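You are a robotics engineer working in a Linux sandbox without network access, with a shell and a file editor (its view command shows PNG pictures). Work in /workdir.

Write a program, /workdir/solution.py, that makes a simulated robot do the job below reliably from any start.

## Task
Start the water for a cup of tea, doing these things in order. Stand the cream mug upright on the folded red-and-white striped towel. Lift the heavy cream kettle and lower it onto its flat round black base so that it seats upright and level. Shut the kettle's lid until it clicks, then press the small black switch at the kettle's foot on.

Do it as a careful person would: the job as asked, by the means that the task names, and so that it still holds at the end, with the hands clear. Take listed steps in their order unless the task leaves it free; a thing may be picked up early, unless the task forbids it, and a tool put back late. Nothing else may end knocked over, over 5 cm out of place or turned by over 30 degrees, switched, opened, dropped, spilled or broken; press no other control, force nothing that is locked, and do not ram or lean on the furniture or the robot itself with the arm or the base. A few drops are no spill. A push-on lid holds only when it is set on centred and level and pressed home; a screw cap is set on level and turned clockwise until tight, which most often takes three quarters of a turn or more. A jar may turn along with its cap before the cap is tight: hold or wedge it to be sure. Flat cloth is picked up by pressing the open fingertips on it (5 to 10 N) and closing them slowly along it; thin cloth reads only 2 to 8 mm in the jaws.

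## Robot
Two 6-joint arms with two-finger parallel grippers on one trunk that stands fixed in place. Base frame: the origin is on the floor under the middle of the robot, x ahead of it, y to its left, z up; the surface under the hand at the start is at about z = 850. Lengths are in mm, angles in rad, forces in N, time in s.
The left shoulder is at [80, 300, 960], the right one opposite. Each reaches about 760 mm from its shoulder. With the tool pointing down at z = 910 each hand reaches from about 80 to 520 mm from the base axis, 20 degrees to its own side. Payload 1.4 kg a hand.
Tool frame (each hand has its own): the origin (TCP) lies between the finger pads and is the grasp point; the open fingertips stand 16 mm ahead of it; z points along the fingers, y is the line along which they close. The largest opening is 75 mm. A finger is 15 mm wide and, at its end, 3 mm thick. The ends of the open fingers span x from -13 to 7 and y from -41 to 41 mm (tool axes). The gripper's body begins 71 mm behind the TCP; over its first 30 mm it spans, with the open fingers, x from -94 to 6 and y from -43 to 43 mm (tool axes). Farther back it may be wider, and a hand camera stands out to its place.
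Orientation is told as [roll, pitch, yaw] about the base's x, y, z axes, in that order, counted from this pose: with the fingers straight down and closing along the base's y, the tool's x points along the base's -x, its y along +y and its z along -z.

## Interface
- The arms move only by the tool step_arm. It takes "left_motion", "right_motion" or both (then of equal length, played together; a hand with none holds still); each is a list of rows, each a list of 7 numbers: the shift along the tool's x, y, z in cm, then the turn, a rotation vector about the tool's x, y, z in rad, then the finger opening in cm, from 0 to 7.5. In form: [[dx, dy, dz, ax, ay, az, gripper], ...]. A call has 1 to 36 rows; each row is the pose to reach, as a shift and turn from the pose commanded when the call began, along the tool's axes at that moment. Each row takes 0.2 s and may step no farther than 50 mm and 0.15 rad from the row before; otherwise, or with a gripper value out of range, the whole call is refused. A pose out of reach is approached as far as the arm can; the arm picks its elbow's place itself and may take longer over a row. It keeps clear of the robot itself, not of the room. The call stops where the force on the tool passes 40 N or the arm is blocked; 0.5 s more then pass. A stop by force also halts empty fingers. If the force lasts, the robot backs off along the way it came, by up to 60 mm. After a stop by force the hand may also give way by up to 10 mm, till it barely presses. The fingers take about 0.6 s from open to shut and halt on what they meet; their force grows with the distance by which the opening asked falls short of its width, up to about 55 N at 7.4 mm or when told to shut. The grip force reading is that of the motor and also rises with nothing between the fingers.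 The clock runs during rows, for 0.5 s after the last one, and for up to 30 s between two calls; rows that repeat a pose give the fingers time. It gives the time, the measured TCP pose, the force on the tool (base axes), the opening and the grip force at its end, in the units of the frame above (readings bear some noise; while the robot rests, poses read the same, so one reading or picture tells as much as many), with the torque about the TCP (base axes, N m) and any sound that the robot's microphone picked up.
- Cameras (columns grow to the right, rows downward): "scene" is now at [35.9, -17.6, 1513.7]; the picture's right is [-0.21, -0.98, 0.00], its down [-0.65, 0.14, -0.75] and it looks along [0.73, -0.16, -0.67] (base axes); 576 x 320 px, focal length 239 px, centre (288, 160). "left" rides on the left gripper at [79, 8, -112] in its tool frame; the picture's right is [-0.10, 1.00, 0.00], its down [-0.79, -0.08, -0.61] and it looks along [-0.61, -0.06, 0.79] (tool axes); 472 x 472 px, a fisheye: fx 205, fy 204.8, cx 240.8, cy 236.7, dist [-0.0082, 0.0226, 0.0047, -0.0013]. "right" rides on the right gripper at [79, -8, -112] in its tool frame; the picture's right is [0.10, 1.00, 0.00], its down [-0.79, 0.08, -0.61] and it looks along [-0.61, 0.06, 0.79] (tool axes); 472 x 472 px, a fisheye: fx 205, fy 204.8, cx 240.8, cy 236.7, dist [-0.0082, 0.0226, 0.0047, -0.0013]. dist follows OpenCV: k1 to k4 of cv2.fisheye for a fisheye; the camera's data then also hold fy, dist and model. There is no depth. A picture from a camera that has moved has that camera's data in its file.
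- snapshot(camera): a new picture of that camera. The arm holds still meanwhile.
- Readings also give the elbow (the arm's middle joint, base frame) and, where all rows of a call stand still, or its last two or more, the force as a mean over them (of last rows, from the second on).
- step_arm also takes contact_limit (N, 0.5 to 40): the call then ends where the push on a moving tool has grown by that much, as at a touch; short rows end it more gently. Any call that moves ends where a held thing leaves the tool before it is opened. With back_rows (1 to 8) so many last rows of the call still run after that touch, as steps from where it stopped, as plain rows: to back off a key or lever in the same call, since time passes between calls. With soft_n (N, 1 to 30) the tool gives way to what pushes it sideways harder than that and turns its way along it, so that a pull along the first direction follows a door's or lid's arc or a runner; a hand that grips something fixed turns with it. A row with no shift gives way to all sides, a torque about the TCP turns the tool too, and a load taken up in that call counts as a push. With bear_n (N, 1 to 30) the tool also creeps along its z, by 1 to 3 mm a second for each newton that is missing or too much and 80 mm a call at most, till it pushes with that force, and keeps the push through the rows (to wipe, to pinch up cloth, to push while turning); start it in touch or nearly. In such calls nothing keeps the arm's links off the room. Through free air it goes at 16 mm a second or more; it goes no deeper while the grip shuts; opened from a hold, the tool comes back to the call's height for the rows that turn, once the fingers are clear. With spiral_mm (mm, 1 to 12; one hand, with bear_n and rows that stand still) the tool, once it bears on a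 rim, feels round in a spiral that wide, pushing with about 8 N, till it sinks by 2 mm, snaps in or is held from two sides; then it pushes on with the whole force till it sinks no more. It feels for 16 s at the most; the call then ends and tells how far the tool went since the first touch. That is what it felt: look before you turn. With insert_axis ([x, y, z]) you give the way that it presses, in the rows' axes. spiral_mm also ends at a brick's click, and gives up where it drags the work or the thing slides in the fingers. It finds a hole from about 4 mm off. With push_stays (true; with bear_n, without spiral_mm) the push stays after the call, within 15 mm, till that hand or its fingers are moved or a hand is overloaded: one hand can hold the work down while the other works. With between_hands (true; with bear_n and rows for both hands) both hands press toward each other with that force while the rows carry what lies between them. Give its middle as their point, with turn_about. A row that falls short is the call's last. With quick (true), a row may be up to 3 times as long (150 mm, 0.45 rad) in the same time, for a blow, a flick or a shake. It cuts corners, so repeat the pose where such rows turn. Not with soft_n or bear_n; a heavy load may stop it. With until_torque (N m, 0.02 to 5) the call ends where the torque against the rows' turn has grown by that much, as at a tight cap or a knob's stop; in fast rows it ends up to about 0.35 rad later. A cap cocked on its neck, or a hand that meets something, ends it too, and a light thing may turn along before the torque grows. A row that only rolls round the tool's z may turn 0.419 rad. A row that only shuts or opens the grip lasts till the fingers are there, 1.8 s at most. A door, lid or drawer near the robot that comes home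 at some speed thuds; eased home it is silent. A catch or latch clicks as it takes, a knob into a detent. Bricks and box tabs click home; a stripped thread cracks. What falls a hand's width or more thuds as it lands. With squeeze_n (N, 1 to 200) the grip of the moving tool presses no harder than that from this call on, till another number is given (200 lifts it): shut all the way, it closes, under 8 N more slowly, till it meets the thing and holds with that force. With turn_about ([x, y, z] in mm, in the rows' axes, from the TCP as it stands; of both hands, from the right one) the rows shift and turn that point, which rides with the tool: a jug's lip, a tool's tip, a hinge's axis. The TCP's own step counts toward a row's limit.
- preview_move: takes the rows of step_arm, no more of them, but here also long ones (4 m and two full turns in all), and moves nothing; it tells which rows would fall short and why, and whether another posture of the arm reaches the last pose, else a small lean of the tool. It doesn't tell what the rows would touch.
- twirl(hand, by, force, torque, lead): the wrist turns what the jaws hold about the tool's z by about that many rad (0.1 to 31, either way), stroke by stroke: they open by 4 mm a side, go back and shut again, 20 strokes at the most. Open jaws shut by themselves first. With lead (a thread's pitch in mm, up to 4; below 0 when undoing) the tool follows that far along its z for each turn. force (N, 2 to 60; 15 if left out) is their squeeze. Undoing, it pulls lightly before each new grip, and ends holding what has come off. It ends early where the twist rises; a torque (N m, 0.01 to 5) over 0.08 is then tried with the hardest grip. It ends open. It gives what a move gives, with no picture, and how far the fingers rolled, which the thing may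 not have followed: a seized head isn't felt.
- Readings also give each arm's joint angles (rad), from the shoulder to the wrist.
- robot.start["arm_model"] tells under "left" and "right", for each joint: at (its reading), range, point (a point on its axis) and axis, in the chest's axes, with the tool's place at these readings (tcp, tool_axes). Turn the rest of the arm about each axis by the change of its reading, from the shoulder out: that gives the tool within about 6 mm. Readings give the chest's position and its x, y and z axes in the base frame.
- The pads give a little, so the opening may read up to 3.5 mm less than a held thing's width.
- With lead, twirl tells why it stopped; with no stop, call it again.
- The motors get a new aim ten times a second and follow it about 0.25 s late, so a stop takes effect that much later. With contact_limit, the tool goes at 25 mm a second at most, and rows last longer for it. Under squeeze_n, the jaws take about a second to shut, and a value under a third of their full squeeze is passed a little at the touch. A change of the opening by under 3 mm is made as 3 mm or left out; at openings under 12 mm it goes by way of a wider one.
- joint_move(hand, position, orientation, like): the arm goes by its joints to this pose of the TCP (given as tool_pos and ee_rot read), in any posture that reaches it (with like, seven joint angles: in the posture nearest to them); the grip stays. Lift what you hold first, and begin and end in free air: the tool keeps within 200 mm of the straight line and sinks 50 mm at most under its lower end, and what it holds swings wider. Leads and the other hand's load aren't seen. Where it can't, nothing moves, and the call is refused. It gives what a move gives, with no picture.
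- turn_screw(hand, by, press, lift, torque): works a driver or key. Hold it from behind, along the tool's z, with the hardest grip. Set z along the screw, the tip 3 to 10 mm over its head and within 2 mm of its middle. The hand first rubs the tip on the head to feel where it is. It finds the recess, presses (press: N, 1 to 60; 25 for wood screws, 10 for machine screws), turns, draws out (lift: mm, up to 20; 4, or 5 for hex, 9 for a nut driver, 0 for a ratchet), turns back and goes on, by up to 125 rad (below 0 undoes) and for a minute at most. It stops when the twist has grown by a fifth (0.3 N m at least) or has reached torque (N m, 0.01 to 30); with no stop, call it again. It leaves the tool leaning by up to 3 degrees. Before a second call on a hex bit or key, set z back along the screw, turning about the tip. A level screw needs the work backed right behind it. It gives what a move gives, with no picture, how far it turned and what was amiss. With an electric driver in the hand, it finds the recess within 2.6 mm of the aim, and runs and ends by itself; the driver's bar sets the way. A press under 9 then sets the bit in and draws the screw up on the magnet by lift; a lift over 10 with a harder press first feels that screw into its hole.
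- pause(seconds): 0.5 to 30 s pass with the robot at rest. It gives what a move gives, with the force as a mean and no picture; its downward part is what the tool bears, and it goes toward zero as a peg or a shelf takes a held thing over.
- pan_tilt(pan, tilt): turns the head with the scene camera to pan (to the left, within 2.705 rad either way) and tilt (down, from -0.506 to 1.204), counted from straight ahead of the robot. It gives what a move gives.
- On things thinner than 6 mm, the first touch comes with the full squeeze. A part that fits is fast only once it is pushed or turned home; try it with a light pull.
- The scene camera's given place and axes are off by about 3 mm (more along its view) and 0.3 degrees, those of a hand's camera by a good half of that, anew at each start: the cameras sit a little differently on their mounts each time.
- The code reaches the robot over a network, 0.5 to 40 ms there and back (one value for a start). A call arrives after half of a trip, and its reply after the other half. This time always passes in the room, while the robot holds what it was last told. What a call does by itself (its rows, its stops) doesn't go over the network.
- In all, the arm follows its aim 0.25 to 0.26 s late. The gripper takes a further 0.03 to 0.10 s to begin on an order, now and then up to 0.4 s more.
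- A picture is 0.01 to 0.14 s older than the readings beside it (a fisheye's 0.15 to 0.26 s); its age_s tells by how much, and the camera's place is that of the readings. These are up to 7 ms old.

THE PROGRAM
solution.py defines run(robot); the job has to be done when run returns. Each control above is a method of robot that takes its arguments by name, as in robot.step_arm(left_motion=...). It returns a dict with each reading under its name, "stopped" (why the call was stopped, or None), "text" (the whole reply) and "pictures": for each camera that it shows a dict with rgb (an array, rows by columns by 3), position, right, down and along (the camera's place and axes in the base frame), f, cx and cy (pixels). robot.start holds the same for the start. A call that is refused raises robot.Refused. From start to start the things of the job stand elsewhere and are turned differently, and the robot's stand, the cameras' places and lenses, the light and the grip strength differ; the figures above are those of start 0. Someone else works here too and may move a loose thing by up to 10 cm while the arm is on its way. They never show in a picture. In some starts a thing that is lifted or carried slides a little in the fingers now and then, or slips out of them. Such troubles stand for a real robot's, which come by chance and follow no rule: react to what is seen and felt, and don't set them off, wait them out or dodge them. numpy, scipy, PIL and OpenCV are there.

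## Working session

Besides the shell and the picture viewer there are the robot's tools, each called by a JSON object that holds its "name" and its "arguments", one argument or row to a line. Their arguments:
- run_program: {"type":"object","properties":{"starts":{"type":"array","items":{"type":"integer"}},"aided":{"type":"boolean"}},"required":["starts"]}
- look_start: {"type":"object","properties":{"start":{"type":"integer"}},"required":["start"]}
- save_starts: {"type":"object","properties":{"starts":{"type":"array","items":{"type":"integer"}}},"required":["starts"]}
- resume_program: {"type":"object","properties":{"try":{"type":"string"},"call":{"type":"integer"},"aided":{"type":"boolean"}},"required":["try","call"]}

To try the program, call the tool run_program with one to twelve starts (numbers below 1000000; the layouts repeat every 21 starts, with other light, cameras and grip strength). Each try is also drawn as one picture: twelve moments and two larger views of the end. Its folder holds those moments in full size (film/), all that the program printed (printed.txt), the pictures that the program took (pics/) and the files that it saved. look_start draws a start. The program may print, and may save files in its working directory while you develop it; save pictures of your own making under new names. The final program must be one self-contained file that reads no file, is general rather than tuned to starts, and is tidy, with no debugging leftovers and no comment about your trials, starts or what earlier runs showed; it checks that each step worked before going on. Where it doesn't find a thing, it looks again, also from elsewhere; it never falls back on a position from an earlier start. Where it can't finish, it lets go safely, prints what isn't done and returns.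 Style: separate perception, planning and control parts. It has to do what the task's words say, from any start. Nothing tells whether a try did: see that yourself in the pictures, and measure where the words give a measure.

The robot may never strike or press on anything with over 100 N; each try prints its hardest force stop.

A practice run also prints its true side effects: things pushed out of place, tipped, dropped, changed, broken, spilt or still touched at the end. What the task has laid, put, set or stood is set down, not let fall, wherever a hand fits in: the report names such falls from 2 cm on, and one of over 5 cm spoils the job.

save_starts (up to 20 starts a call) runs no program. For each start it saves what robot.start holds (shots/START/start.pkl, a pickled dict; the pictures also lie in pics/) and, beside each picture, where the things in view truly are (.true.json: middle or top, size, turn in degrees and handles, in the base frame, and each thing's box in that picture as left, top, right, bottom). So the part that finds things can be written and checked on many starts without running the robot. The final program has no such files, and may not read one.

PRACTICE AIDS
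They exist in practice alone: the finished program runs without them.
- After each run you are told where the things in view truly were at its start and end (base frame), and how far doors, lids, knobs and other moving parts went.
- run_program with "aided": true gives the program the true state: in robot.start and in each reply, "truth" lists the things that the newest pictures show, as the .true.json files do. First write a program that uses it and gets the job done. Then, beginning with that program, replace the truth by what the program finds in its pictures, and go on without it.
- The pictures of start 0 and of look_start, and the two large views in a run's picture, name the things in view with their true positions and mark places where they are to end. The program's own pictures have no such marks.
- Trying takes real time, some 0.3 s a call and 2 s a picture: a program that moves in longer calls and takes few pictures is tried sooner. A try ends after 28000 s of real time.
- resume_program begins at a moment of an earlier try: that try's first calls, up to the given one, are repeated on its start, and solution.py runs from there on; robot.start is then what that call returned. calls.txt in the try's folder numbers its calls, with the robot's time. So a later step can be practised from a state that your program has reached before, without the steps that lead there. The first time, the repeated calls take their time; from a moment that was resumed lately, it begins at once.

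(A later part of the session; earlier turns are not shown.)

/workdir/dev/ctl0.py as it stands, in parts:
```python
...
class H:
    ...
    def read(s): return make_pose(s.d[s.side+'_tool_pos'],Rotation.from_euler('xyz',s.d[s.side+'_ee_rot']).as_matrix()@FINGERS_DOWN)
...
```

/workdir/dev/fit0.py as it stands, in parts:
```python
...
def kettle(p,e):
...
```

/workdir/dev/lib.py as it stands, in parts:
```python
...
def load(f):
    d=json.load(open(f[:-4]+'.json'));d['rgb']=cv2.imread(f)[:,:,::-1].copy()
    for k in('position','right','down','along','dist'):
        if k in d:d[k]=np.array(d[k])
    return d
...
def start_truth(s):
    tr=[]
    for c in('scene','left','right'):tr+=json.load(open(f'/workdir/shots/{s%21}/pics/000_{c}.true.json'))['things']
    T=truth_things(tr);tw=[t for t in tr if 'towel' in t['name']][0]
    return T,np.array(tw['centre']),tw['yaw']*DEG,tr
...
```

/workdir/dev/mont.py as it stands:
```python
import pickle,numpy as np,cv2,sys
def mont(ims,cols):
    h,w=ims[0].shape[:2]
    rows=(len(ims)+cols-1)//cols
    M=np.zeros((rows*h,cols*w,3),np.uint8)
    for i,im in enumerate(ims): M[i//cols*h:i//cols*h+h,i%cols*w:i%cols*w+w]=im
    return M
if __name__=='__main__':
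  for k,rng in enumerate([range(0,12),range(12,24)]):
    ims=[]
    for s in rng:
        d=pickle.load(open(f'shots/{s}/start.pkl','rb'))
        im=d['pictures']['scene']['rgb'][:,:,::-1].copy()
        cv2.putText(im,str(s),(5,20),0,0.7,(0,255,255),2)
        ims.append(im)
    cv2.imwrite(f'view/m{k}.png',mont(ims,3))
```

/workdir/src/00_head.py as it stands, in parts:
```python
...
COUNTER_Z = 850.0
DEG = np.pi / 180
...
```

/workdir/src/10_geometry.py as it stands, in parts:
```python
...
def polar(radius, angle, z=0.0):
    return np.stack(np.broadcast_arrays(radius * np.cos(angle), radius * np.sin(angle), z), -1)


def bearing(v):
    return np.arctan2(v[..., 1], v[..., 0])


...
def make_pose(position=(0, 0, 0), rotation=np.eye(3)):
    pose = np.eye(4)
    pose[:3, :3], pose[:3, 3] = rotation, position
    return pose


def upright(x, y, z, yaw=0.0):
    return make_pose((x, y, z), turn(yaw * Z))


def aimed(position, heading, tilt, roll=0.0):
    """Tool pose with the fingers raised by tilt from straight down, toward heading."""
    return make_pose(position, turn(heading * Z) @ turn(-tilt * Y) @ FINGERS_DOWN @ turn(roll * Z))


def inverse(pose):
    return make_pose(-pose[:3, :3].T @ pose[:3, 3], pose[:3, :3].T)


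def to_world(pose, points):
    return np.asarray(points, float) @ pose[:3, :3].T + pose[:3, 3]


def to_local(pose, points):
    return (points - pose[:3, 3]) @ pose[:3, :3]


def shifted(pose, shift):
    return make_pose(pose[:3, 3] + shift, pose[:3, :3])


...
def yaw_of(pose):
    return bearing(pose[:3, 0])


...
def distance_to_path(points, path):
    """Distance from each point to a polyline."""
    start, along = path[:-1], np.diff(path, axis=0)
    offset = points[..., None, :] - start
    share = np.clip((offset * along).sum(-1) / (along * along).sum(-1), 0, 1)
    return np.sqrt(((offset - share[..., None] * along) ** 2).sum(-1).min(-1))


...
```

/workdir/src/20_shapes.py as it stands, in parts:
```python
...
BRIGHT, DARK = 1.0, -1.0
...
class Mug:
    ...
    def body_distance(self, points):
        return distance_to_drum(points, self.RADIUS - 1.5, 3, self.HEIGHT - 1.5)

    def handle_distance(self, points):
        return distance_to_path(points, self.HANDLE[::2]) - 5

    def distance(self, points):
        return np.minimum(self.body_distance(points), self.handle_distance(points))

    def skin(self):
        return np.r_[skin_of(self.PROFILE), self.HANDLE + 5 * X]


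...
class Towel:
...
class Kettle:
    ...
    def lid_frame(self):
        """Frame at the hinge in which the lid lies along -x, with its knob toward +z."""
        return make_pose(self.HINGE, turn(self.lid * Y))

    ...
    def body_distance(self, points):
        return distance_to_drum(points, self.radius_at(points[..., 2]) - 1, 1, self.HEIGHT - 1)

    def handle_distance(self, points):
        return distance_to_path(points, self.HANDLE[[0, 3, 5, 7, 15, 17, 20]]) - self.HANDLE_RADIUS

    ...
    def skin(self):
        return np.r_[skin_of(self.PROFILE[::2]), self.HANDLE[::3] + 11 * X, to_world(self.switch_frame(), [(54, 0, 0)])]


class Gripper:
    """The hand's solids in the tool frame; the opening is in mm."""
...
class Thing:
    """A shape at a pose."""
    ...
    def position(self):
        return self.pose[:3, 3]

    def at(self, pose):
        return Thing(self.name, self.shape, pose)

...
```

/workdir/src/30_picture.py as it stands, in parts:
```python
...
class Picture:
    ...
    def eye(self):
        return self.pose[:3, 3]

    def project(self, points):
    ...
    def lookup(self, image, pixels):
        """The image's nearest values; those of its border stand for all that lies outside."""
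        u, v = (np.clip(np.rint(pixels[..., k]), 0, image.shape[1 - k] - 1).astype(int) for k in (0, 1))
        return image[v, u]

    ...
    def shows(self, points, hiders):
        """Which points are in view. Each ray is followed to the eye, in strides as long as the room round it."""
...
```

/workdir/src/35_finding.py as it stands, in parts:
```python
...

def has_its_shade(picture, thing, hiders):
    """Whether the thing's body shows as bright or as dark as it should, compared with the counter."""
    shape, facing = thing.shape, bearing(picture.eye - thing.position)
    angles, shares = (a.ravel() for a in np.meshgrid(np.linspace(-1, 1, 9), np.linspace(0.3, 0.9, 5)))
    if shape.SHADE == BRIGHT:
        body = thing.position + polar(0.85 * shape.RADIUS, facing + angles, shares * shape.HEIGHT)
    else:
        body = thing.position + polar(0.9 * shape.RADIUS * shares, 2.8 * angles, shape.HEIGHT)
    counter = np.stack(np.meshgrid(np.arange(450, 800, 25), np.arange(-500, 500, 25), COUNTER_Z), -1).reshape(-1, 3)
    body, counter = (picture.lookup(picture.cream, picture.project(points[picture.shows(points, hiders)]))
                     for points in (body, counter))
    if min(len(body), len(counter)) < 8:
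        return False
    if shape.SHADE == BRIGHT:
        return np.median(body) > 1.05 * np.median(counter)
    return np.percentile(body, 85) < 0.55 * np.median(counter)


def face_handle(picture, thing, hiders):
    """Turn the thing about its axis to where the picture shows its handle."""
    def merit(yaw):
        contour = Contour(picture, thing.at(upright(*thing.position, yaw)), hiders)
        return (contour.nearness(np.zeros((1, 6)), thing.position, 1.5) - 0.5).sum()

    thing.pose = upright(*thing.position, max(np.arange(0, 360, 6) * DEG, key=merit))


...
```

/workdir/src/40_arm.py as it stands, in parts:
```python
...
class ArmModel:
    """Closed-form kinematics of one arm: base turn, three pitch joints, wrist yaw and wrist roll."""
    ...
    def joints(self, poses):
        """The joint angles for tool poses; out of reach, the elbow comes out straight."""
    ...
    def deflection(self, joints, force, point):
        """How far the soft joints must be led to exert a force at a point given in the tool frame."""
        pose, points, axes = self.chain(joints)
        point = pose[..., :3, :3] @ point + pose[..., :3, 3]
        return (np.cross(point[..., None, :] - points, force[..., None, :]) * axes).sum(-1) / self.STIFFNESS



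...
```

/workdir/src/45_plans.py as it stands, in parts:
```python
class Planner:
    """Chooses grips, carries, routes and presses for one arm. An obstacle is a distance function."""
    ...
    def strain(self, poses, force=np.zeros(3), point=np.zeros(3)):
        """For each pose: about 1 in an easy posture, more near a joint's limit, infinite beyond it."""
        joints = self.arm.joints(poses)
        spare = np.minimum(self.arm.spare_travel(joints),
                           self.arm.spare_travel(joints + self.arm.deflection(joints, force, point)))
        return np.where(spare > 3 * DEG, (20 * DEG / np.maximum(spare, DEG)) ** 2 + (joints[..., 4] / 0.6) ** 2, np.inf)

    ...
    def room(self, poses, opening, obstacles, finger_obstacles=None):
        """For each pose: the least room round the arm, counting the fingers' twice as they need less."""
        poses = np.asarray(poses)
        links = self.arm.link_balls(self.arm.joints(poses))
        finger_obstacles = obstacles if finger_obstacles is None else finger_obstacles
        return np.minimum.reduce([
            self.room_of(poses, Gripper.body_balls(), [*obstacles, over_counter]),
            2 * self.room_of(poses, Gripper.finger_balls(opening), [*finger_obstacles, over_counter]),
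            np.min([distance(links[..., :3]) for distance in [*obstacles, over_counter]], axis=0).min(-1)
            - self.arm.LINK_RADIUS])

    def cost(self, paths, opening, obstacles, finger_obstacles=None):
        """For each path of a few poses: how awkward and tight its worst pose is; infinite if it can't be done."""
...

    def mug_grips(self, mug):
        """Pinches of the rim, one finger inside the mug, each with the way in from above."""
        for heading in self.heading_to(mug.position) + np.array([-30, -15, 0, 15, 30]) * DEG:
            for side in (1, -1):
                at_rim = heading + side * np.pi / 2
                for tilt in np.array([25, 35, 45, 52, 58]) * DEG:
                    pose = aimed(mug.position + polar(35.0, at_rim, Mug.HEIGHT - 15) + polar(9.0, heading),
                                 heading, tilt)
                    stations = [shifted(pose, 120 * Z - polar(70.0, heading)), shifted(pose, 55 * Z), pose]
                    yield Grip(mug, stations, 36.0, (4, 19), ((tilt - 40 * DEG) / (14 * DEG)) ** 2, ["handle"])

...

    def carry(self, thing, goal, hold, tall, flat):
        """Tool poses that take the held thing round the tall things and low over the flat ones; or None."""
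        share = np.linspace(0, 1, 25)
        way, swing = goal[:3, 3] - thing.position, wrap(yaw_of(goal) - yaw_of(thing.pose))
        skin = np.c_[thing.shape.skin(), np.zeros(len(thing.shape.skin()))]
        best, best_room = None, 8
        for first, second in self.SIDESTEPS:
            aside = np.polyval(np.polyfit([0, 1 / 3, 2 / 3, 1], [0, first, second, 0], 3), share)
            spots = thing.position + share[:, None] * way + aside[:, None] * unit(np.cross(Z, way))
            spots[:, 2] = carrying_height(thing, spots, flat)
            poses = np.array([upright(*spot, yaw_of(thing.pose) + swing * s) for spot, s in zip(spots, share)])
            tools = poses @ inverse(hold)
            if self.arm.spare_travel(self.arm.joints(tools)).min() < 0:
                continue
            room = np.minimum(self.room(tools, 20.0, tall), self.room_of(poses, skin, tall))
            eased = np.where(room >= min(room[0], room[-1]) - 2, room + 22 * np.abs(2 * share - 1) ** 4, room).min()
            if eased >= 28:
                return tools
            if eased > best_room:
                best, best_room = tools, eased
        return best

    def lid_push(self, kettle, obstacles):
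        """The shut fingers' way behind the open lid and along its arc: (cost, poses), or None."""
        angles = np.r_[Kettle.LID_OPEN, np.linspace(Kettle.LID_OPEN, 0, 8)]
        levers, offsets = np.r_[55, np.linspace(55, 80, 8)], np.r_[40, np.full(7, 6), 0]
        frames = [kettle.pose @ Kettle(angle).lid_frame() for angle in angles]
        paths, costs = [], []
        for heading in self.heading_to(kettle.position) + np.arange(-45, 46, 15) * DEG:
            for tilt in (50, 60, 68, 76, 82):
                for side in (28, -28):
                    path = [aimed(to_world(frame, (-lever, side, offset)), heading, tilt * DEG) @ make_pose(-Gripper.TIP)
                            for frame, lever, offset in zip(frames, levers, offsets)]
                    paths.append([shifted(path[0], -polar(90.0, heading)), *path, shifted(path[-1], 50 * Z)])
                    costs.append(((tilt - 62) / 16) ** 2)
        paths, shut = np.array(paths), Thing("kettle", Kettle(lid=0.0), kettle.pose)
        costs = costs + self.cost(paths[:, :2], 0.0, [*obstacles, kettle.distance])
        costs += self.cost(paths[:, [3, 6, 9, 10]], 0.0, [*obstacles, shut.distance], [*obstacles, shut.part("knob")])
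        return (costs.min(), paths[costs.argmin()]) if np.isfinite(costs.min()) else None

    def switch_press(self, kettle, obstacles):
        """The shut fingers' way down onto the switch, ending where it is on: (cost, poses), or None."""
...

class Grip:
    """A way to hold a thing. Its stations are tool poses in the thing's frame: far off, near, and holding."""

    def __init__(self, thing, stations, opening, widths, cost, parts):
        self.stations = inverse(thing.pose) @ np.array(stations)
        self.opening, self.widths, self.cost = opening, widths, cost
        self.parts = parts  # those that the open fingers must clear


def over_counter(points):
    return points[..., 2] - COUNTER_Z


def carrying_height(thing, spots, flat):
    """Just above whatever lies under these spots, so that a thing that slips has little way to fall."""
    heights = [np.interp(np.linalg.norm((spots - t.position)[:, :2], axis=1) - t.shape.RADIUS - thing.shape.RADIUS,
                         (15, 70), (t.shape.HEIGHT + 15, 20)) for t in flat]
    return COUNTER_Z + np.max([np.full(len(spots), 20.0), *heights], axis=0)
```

```bash
cd /workdir && python3 - <<'E'
s=open('src/45_plans.py').read()
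a=s.index('    def mug_grips(self');b=s.index('    def carry(self')
s=s[:a]+'''    def grip_costs(self, thing, grips, poses, obstacles):
        """A table: the cost of taking hold or letting go with each grip, with the thing at each pose."""
        paths = np.array(poses)[:, None, None] @ np.array([grip.stations for grip in grips])
        loaded = self.strain(paths[:, :, -1] + make_pose(20 * Z) - np.eye(4), thing.shape.WEIGHT * Z,
                             np.array([to_local(grip.stations[-1], thing.shape.MASS_CENTRE) for grip in grips]))
        return self.cost(paths, grips[0].opening, obstacles) + loaded / 4 + [grip.cost for grip in grips]

'''+s[b:]
a=s.index('class Grip:');b=s.index('def over_counter')
s=s[:a]+'''class Grip:
    """A way to hold a thing. Its stations are tool poses in the thing's frame: far off, near, and holding."""

    def __init__(self, stations, opening, widths, cost):
        self.stations, self.opening, self.widths, self.cost = np.array(stations), opening, widths, cost


def mug_grips():
    """Pinches of the rim away from the handle, one finger inside the mug, with the way in from above."""
    for at_rim in np.arange(60, 301, 15) * DEG:
        for heading in (at_rim + np.pi / 2, at_rim - np.pi / 2):
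            for tilt, depth in ((25, 15), (35, 15), (45, 14), (52, 12), (58, 9)):
                spot = polar(35.0, at_rim, Mug.HEIGHT - depth) + polar(0.3 * (tilt - 30), heading)
                pose = aimed(spot, heading, tilt * DEG)
                yield Grip([shifted(pose, 120 * Z - polar(70.0, heading)), shifted(pose, 55 * Z), pose],
                           36.0, (3, 20), ((tilt - 38) / 14) ** 2)


def kettle_grips():
    """Deep grips of the handle's upright bar, best from aside, with the level way in from behind."""
    for askew in np.arange(-75, 76, 15):
        heading = np.pi + askew * DEG
        for tilt, height in ((70, 114), (76, 116), (82, 120)):
            pose = aimed((124.6, 0, height), heading, tilt * DEG) @ make_pose((15, 0, 20))
            yield Grip([shifted(pose, 45 * Z - polar(170.0, heading)), shifted(pose, -polar(75.0, heading)), pose],
                       48.0, (14, 28), ((abs(askew) - 60) / 55) ** 2 + ((tilt - 76) / 12) ** 2)


def plan_move(planners, thing, goals, goal_costs, stopovers, obstacles):
    """Which hand takes the thing where with which grip: to a goal, or to a stopover for another grip; or None."""
    grips = list(mug_grips() if thing.name == "mug" else kettle_grips())

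    def table(poses):
        return np.stack([planner.grip_costs(thing, grips, poses, obstacles) for planner in planners.values()], 1)

    picks, ends = table([thing.pose]), table(goals) + np.array(goal_costs)[:, None, None]
    targets, costs = list(goals), picks + ends
    if costs.min() > 9 and len(stopovers):
        halts = table(stopovers)
        onward = (halts + ends.min(0)).min(axis=(1, 2), keepdims=True)
        way = np.linalg.norm(np.array(stopovers)[:, :3, 3] - thing.position, axis=1)[:, None, None]
        targets, costs = targets + list(stopovers), np.concatenate([costs, (picks + halts + onward) / 2 + 5 + way / 200])
    target, side, grip = np.unravel_index(costs.argmin(), costs.shape)
    return (list(planners)[side], grips[grip], targets[target]) if np.isfinite(costs.min()) else None


def stopovers_for(thing, others, is_bare):
    """Poses near the thing at which it could stand on the bare counter."""
    poses = []
    for shift in np.stack(np.meshgrid([-100, -50, 0], np.arange(-200, 201, 50), 0), -1).reshape(-1, 3):
        spot = np.r_[(thing.position + shift)[:2], COUNTER_Z]
        if is_bare(spot, thing.shape.RADIUS + 20):
            poses += [upright(*spot, yaw_of(thing.pose) + turned * DEG) for turned in (-60, -30, 0, 30, 60)]
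    return [pose for pose in poses if min(t.distance(to_world(pose, thing.shape.skin())).min() for t in others) > 30]


'''+s[b:]
s=s.replace('''        """For each pose: the least room round the arm, counting the fingers' twice as they need less."""
''','''        """For each pose: the least room round the arm; that round the fingers, which need less, counts twice."""
''')
s=s.replace('''                for side in (28, -28):
                    path = [aimed(to_world(frame, (-lever, side, offset)), heading, tilt * DEG) @ make_pose(-Gripper.TIP)
                            for frame, lever, offset in zip(frames, levers, offsets)]
                    paths.append([shifted(path[0], -polar(90.0, heading)), *path, shifted(path[-1], 50 * Z)])
                    costs.append(((tilt - 62) / 16) ** 2)
''','''                for roll in (0, 60, -60):
                    hand = aimed((0, 0, 0), heading, tilt * DEG, roll * DEG) @ make_pose(-Gripper.TIP)
                    for spots in ways:
                        path = [shifted(hand, spot) for spot in spots]
                        paths.append([shifted(path[0], -polar(90.0, heading)), *path, shifted(path[-1], 35 * Z)])
                        costs.append(((tilt - 62) / 16) ** 2 + (roll / 45) ** 2)
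''').replace('''        levers, offsets = np.r_[55, np.linspace(55, 80, 8)], np.r_[40, np.full(7, 6), 0]
        frames = [kettle.pose @ Kettle(angle).lid_frame() for angle in angles]
''','''        levers, offsets = np.r_[50, np.linspace(50, 74, 8)], np.r_[40, np.full(7, 6), 0]
        ways = [[to_world(kettle.pose @ Kettle(angle).lid_frame(), (-lever, side, offset))
                 for angle, lever, offset in zip(angles, levers, offsets)] for side in (30, -30)]
''')
open('src/45_plans.py','w').write(s)
s=open('src/40_arm.py').read()
s=s.replace("point = pose[..., :3, :3] @ point + pose[..., :3, 3]","point = (pose[..., :3, :3] @ point[..., None])[..., 0] + pose[..., :3, 3]")
open('src/40_arm.py','w').write(s)
s=open('src/20_shapes.py').read()
s=s.replace('''    def handle_distance(self, points):
        return distance_to_path(points, self.HANDLE[::2]) - 5

    def distance(self, points):
        return np.minimum(self.body_distance(points), self.handle_distance(points))
''','''    def distance(self, points):
        return np.minimum(self.body_distance(points), distance_to_path(points, self.HANDLE[::2]) - 5)
''')
open('src/20_shapes.py','w').write(s)
s=open('src/35_finding.py').read()
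s=s.replace('''def has_its_shade(''','''def counter_level(picture):
    points = np.stack(np.meshgrid(np.arange(450, 800, 25), np.arange(-500, 500, 25), COUNTER_Z), -1).reshape(-1, 3)
    levels = picture.lookup(picture.cream, picture.project(points[picture.shows(points, [])]))
    return np.median(levels if len(levels) else picture.cream)


def is_bare(picture, spot, radius, hiders):
    """Whether all that the picture shows within the radius of this spot looks like the grey counter."""
    points = (spot + polar(np.linspace(0.2, 1, 5)[:, None] * radius, np.arange(20) * np.pi / 10)).reshape(-1, 3)
    pixels = picture.project(points[picture.shows(points + 3 * Z, hiders)])
    level, colour = picture.lookup(picture.cream, pixels) / counter_level(picture), picture.lookup(picture.rgb, pixels)
    colour = colour / np.median(picture.rgb, axis=(0, 1))
    return np.sum((level < 0.45) | (level > 1.5) | (colour[:, 0] > 1.3 * colour[:, 2])) < 8


def has_its_shade(''')
a=s.index('    counter = np.stack(np.meshgrid(np.arange(450, 800, 25), np.arange(-500, 500, 25), COUNTER_Z), -1).reshape(-1, 3)\n    body, counter');b=s.index('def face_handle')
s=s[:a]+'''    levels = picture.lookup(picture.cream, picture.project(body[picture.shows(body, hiders)])) / counter_level(picture)
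    return len(levels) >= 8 and (np.median(levels) > 1.05 if shape.SHADE == BRIGHT else np.percentile(levels, 85) < 0.55)


'''+s[b:]
open('src/35_finding.py','w').write(s)
E
cat > dev/t_plan.py <<'E'
from lib import *
def desc(A,P):
    q=np.degrees(A.joints(P));return f"h{bearing(P[:3,2])/DEG:.0f} t{np.degrees(np.arccos(-P[2,2])):.0f} el{q[2]:.0f} wy{q[4]:.0f}"
for s in map(int,sys.argv[1:]):
    st=pickle.load(open(f'shots/{s}/start.pkl','rb'));T,tw,ty,_=start_truth(s);t0=time.time();out=f'{s:2d} '
    P={k:Planner(ArmModel(st,k)) for k in('left','right')};m,k,b=T['mug'],T['kettle'],T['base'];towel=Thing('towel',Towel(),upright(*tw[:2],850,ty))
    x0=m.position[0]-5;bare=lambda p,r:p[0]>x0
    yaws=np.arange(-90,91,15)*DEG
    for i in range(3):
        r=plan_move(P,m,[upright(*tw[:2],867,yaw_of(m.pose)+y) for y in yaws],(yaws/1.5)**2,stopovers_for(m,[k,b,towel],bare),[k.distance,b.distance,towel.distance])
        if not r: out+='M NONE';break
        c=P[r[0]].carry(m,r[2],inverse(r[1].stations[-1]),[k.distance],[b,towel])
        out+=f"M{r[0][0]} {desc(P[r[0]].arm,m.pose@r[1].stations[-1])} {'' if c is not None else 'NOCARRY'}";m=m.at(r[2])
        if m.position[2]>860:break
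        out+=f"{m.position[:2].round()} "
    m=m.at(upright(*tw[:2],867));R=P['right'];yaws=np.arange(-240,-59,15)*DEG;goals=[upright(*b.position[:2],867,y) for y in yaws];ex=[]
    for g in goals:
        ex.append(sum(min((f(p,k.at(g),[b.distance]) or [np.inf])[0] for p in P.values()) for f in(Planner.lid_push,Planner.switch_press))/2)
    for i in range(3):
        r=plan_move(P,k,goals,ex,stopovers_for(k,[m,b,towel],bare),[m.distance,b.distance,towel.distance])
        if not r: out+='K NONE';break
        G=r[1].stations[-1];A=P[r[0]].arm;c=P[r[0]].carry(k,r[2],inverse(G),[m.distance],[b,towel])
        out+=f"|K{r[0][0]} phi{bearing(-G[:3,2])/DEG:.0f} {desc(A,k.pose@G)} > y{yaw_of(r[2])/DEG:.0f} {desc(A,r[2]@G)} {'' if c is not None else 'NOCARRY'}";k=k.at(r[2])
        if k.position[2]>860:
            a=R.lid_push(k,[]);w=R.switch_press(k,[b.distance]);out+=f"|L {a[0]:.1f} {desc(R.arm,a[1][-2])}|S "+(f"{w[0]:.1f} {desc(R.arm,w[1][-1])}" if w else 'left');break
    print(out,f'{time.time()-t0:.0f}s')
E
python3 dev/t_plan.py 0 1 3 7 9 10 12 13 14 17 19 20
```

```text
 0 Mr h16 t52 el123 wy3 |Kr phi-75 h20 t70 el84 wy16 > y-120 h-15 t70 el83 wy4 |L 2.2 h-8 t68 el63 wy-2|S 0.7 h-9 t50 el97 wy-0 2s
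 1 Ml h-26 t45 el63 wy7 |Kr phi30 h47 t70 el60 wy5 > y-180 h30 t70 el97 wy6 |L 3.5 h21 t82 el61 wy3|S 4.7 h15 t62 el54 wy-19 2s
 3 Ml h-27 t45 el61 wy14 |Kr phi30 h34 t70 el91 wy5 > y150 h-0 t70 el117 wy-1 |L 1.9 h-5 t68 el68 wy4|S 3.1 h-25 t56 el68 wy-30 2s
 7 Mr h9 t35 el115 wy5 [ 440. -154.] Ml h-36 t45 el65 wy9 |Kr phi-75 h4 t70 el79 wy-6 > y-120 h-15 t70 el98 wy9 |L 1.8 h-11 t68 el83 wy-3|S 0.7 h-14 t50 el112 wy-0 2s
 9 Ml h-31 t58 el56 wy13 |Kr phi-60 h26 t70 el73 wy-1 > y-105 h15 t70 el96 wy12 |L 1.9 h15 t68 el71 wy-3|S 0.7 h15 t50 el104 wy0 3s
10 Mr h23 t45 el90 wy6 [574. -89.] Ml h-22 t58 el62 wy12 |Kr phi-15 h4 t70 el68 wy-29 > y-135 h30 t70 el69 wy29 |L 6.1 h-4 t82 el52 wy-18|S 1.3 h16 t50 el60 wy0 2s
12 Ml h-57 t58 el50 wy-6 |Kr phi-60 h14 t70 el93 wy6 > y-150 h-30 t70 el115 wy-10 |L 1.6 h-13 t68 el79 wy-4|S 0.8 h-9 t50 el112 wy0 3s
13 Ml h-46 t58 el62 wy4 |Kr phi45 h33 t70 el99 wy-11 > y165 h30 t70 el109 wy17 |L 2.3 h10 t68 el59 wy3|S 3.2 h-10 t56 el57 wy-29 3s
14 M NONE|Kr phi30 h33 t70 el100 wy2 > y165 h15 t70 el108 wy9 |L 3.3 h4 t76 el68 wy4|S 2.6 h-2 t56 el65 wy-18 2s
17 Mr h27 t45 el103 wy7 [528. -29.] Ml h-33 t45 el70 wy5 |Kr phi-30 h17 t70 el83 wy-16 > y-135 h15 t70 el100 wy16 |L 2.5 h9 t76 el70 wy-4|S 0.9 h14 t50 el93 wy0 2s
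19 Ml h-49 t58 el58 wy2 |Kr phi-75 h26 t70 el64 wy17 > y-120 h-15 t70 el93 wy-4 |L 2.0 h-1 t68 el67 wy-3|S 0.7 h-1 t50 el101 wy-0 2s
20 Mr h13 t58 el128 wy6 |Kr phi-75 h18 t76 el52 wy23 > y-135 h-30 t76 el111 wy2 |L 1.7 h-19 t68 el86 wy-3|S 0.7 h-21 t50 el116 wy-0 2s
```

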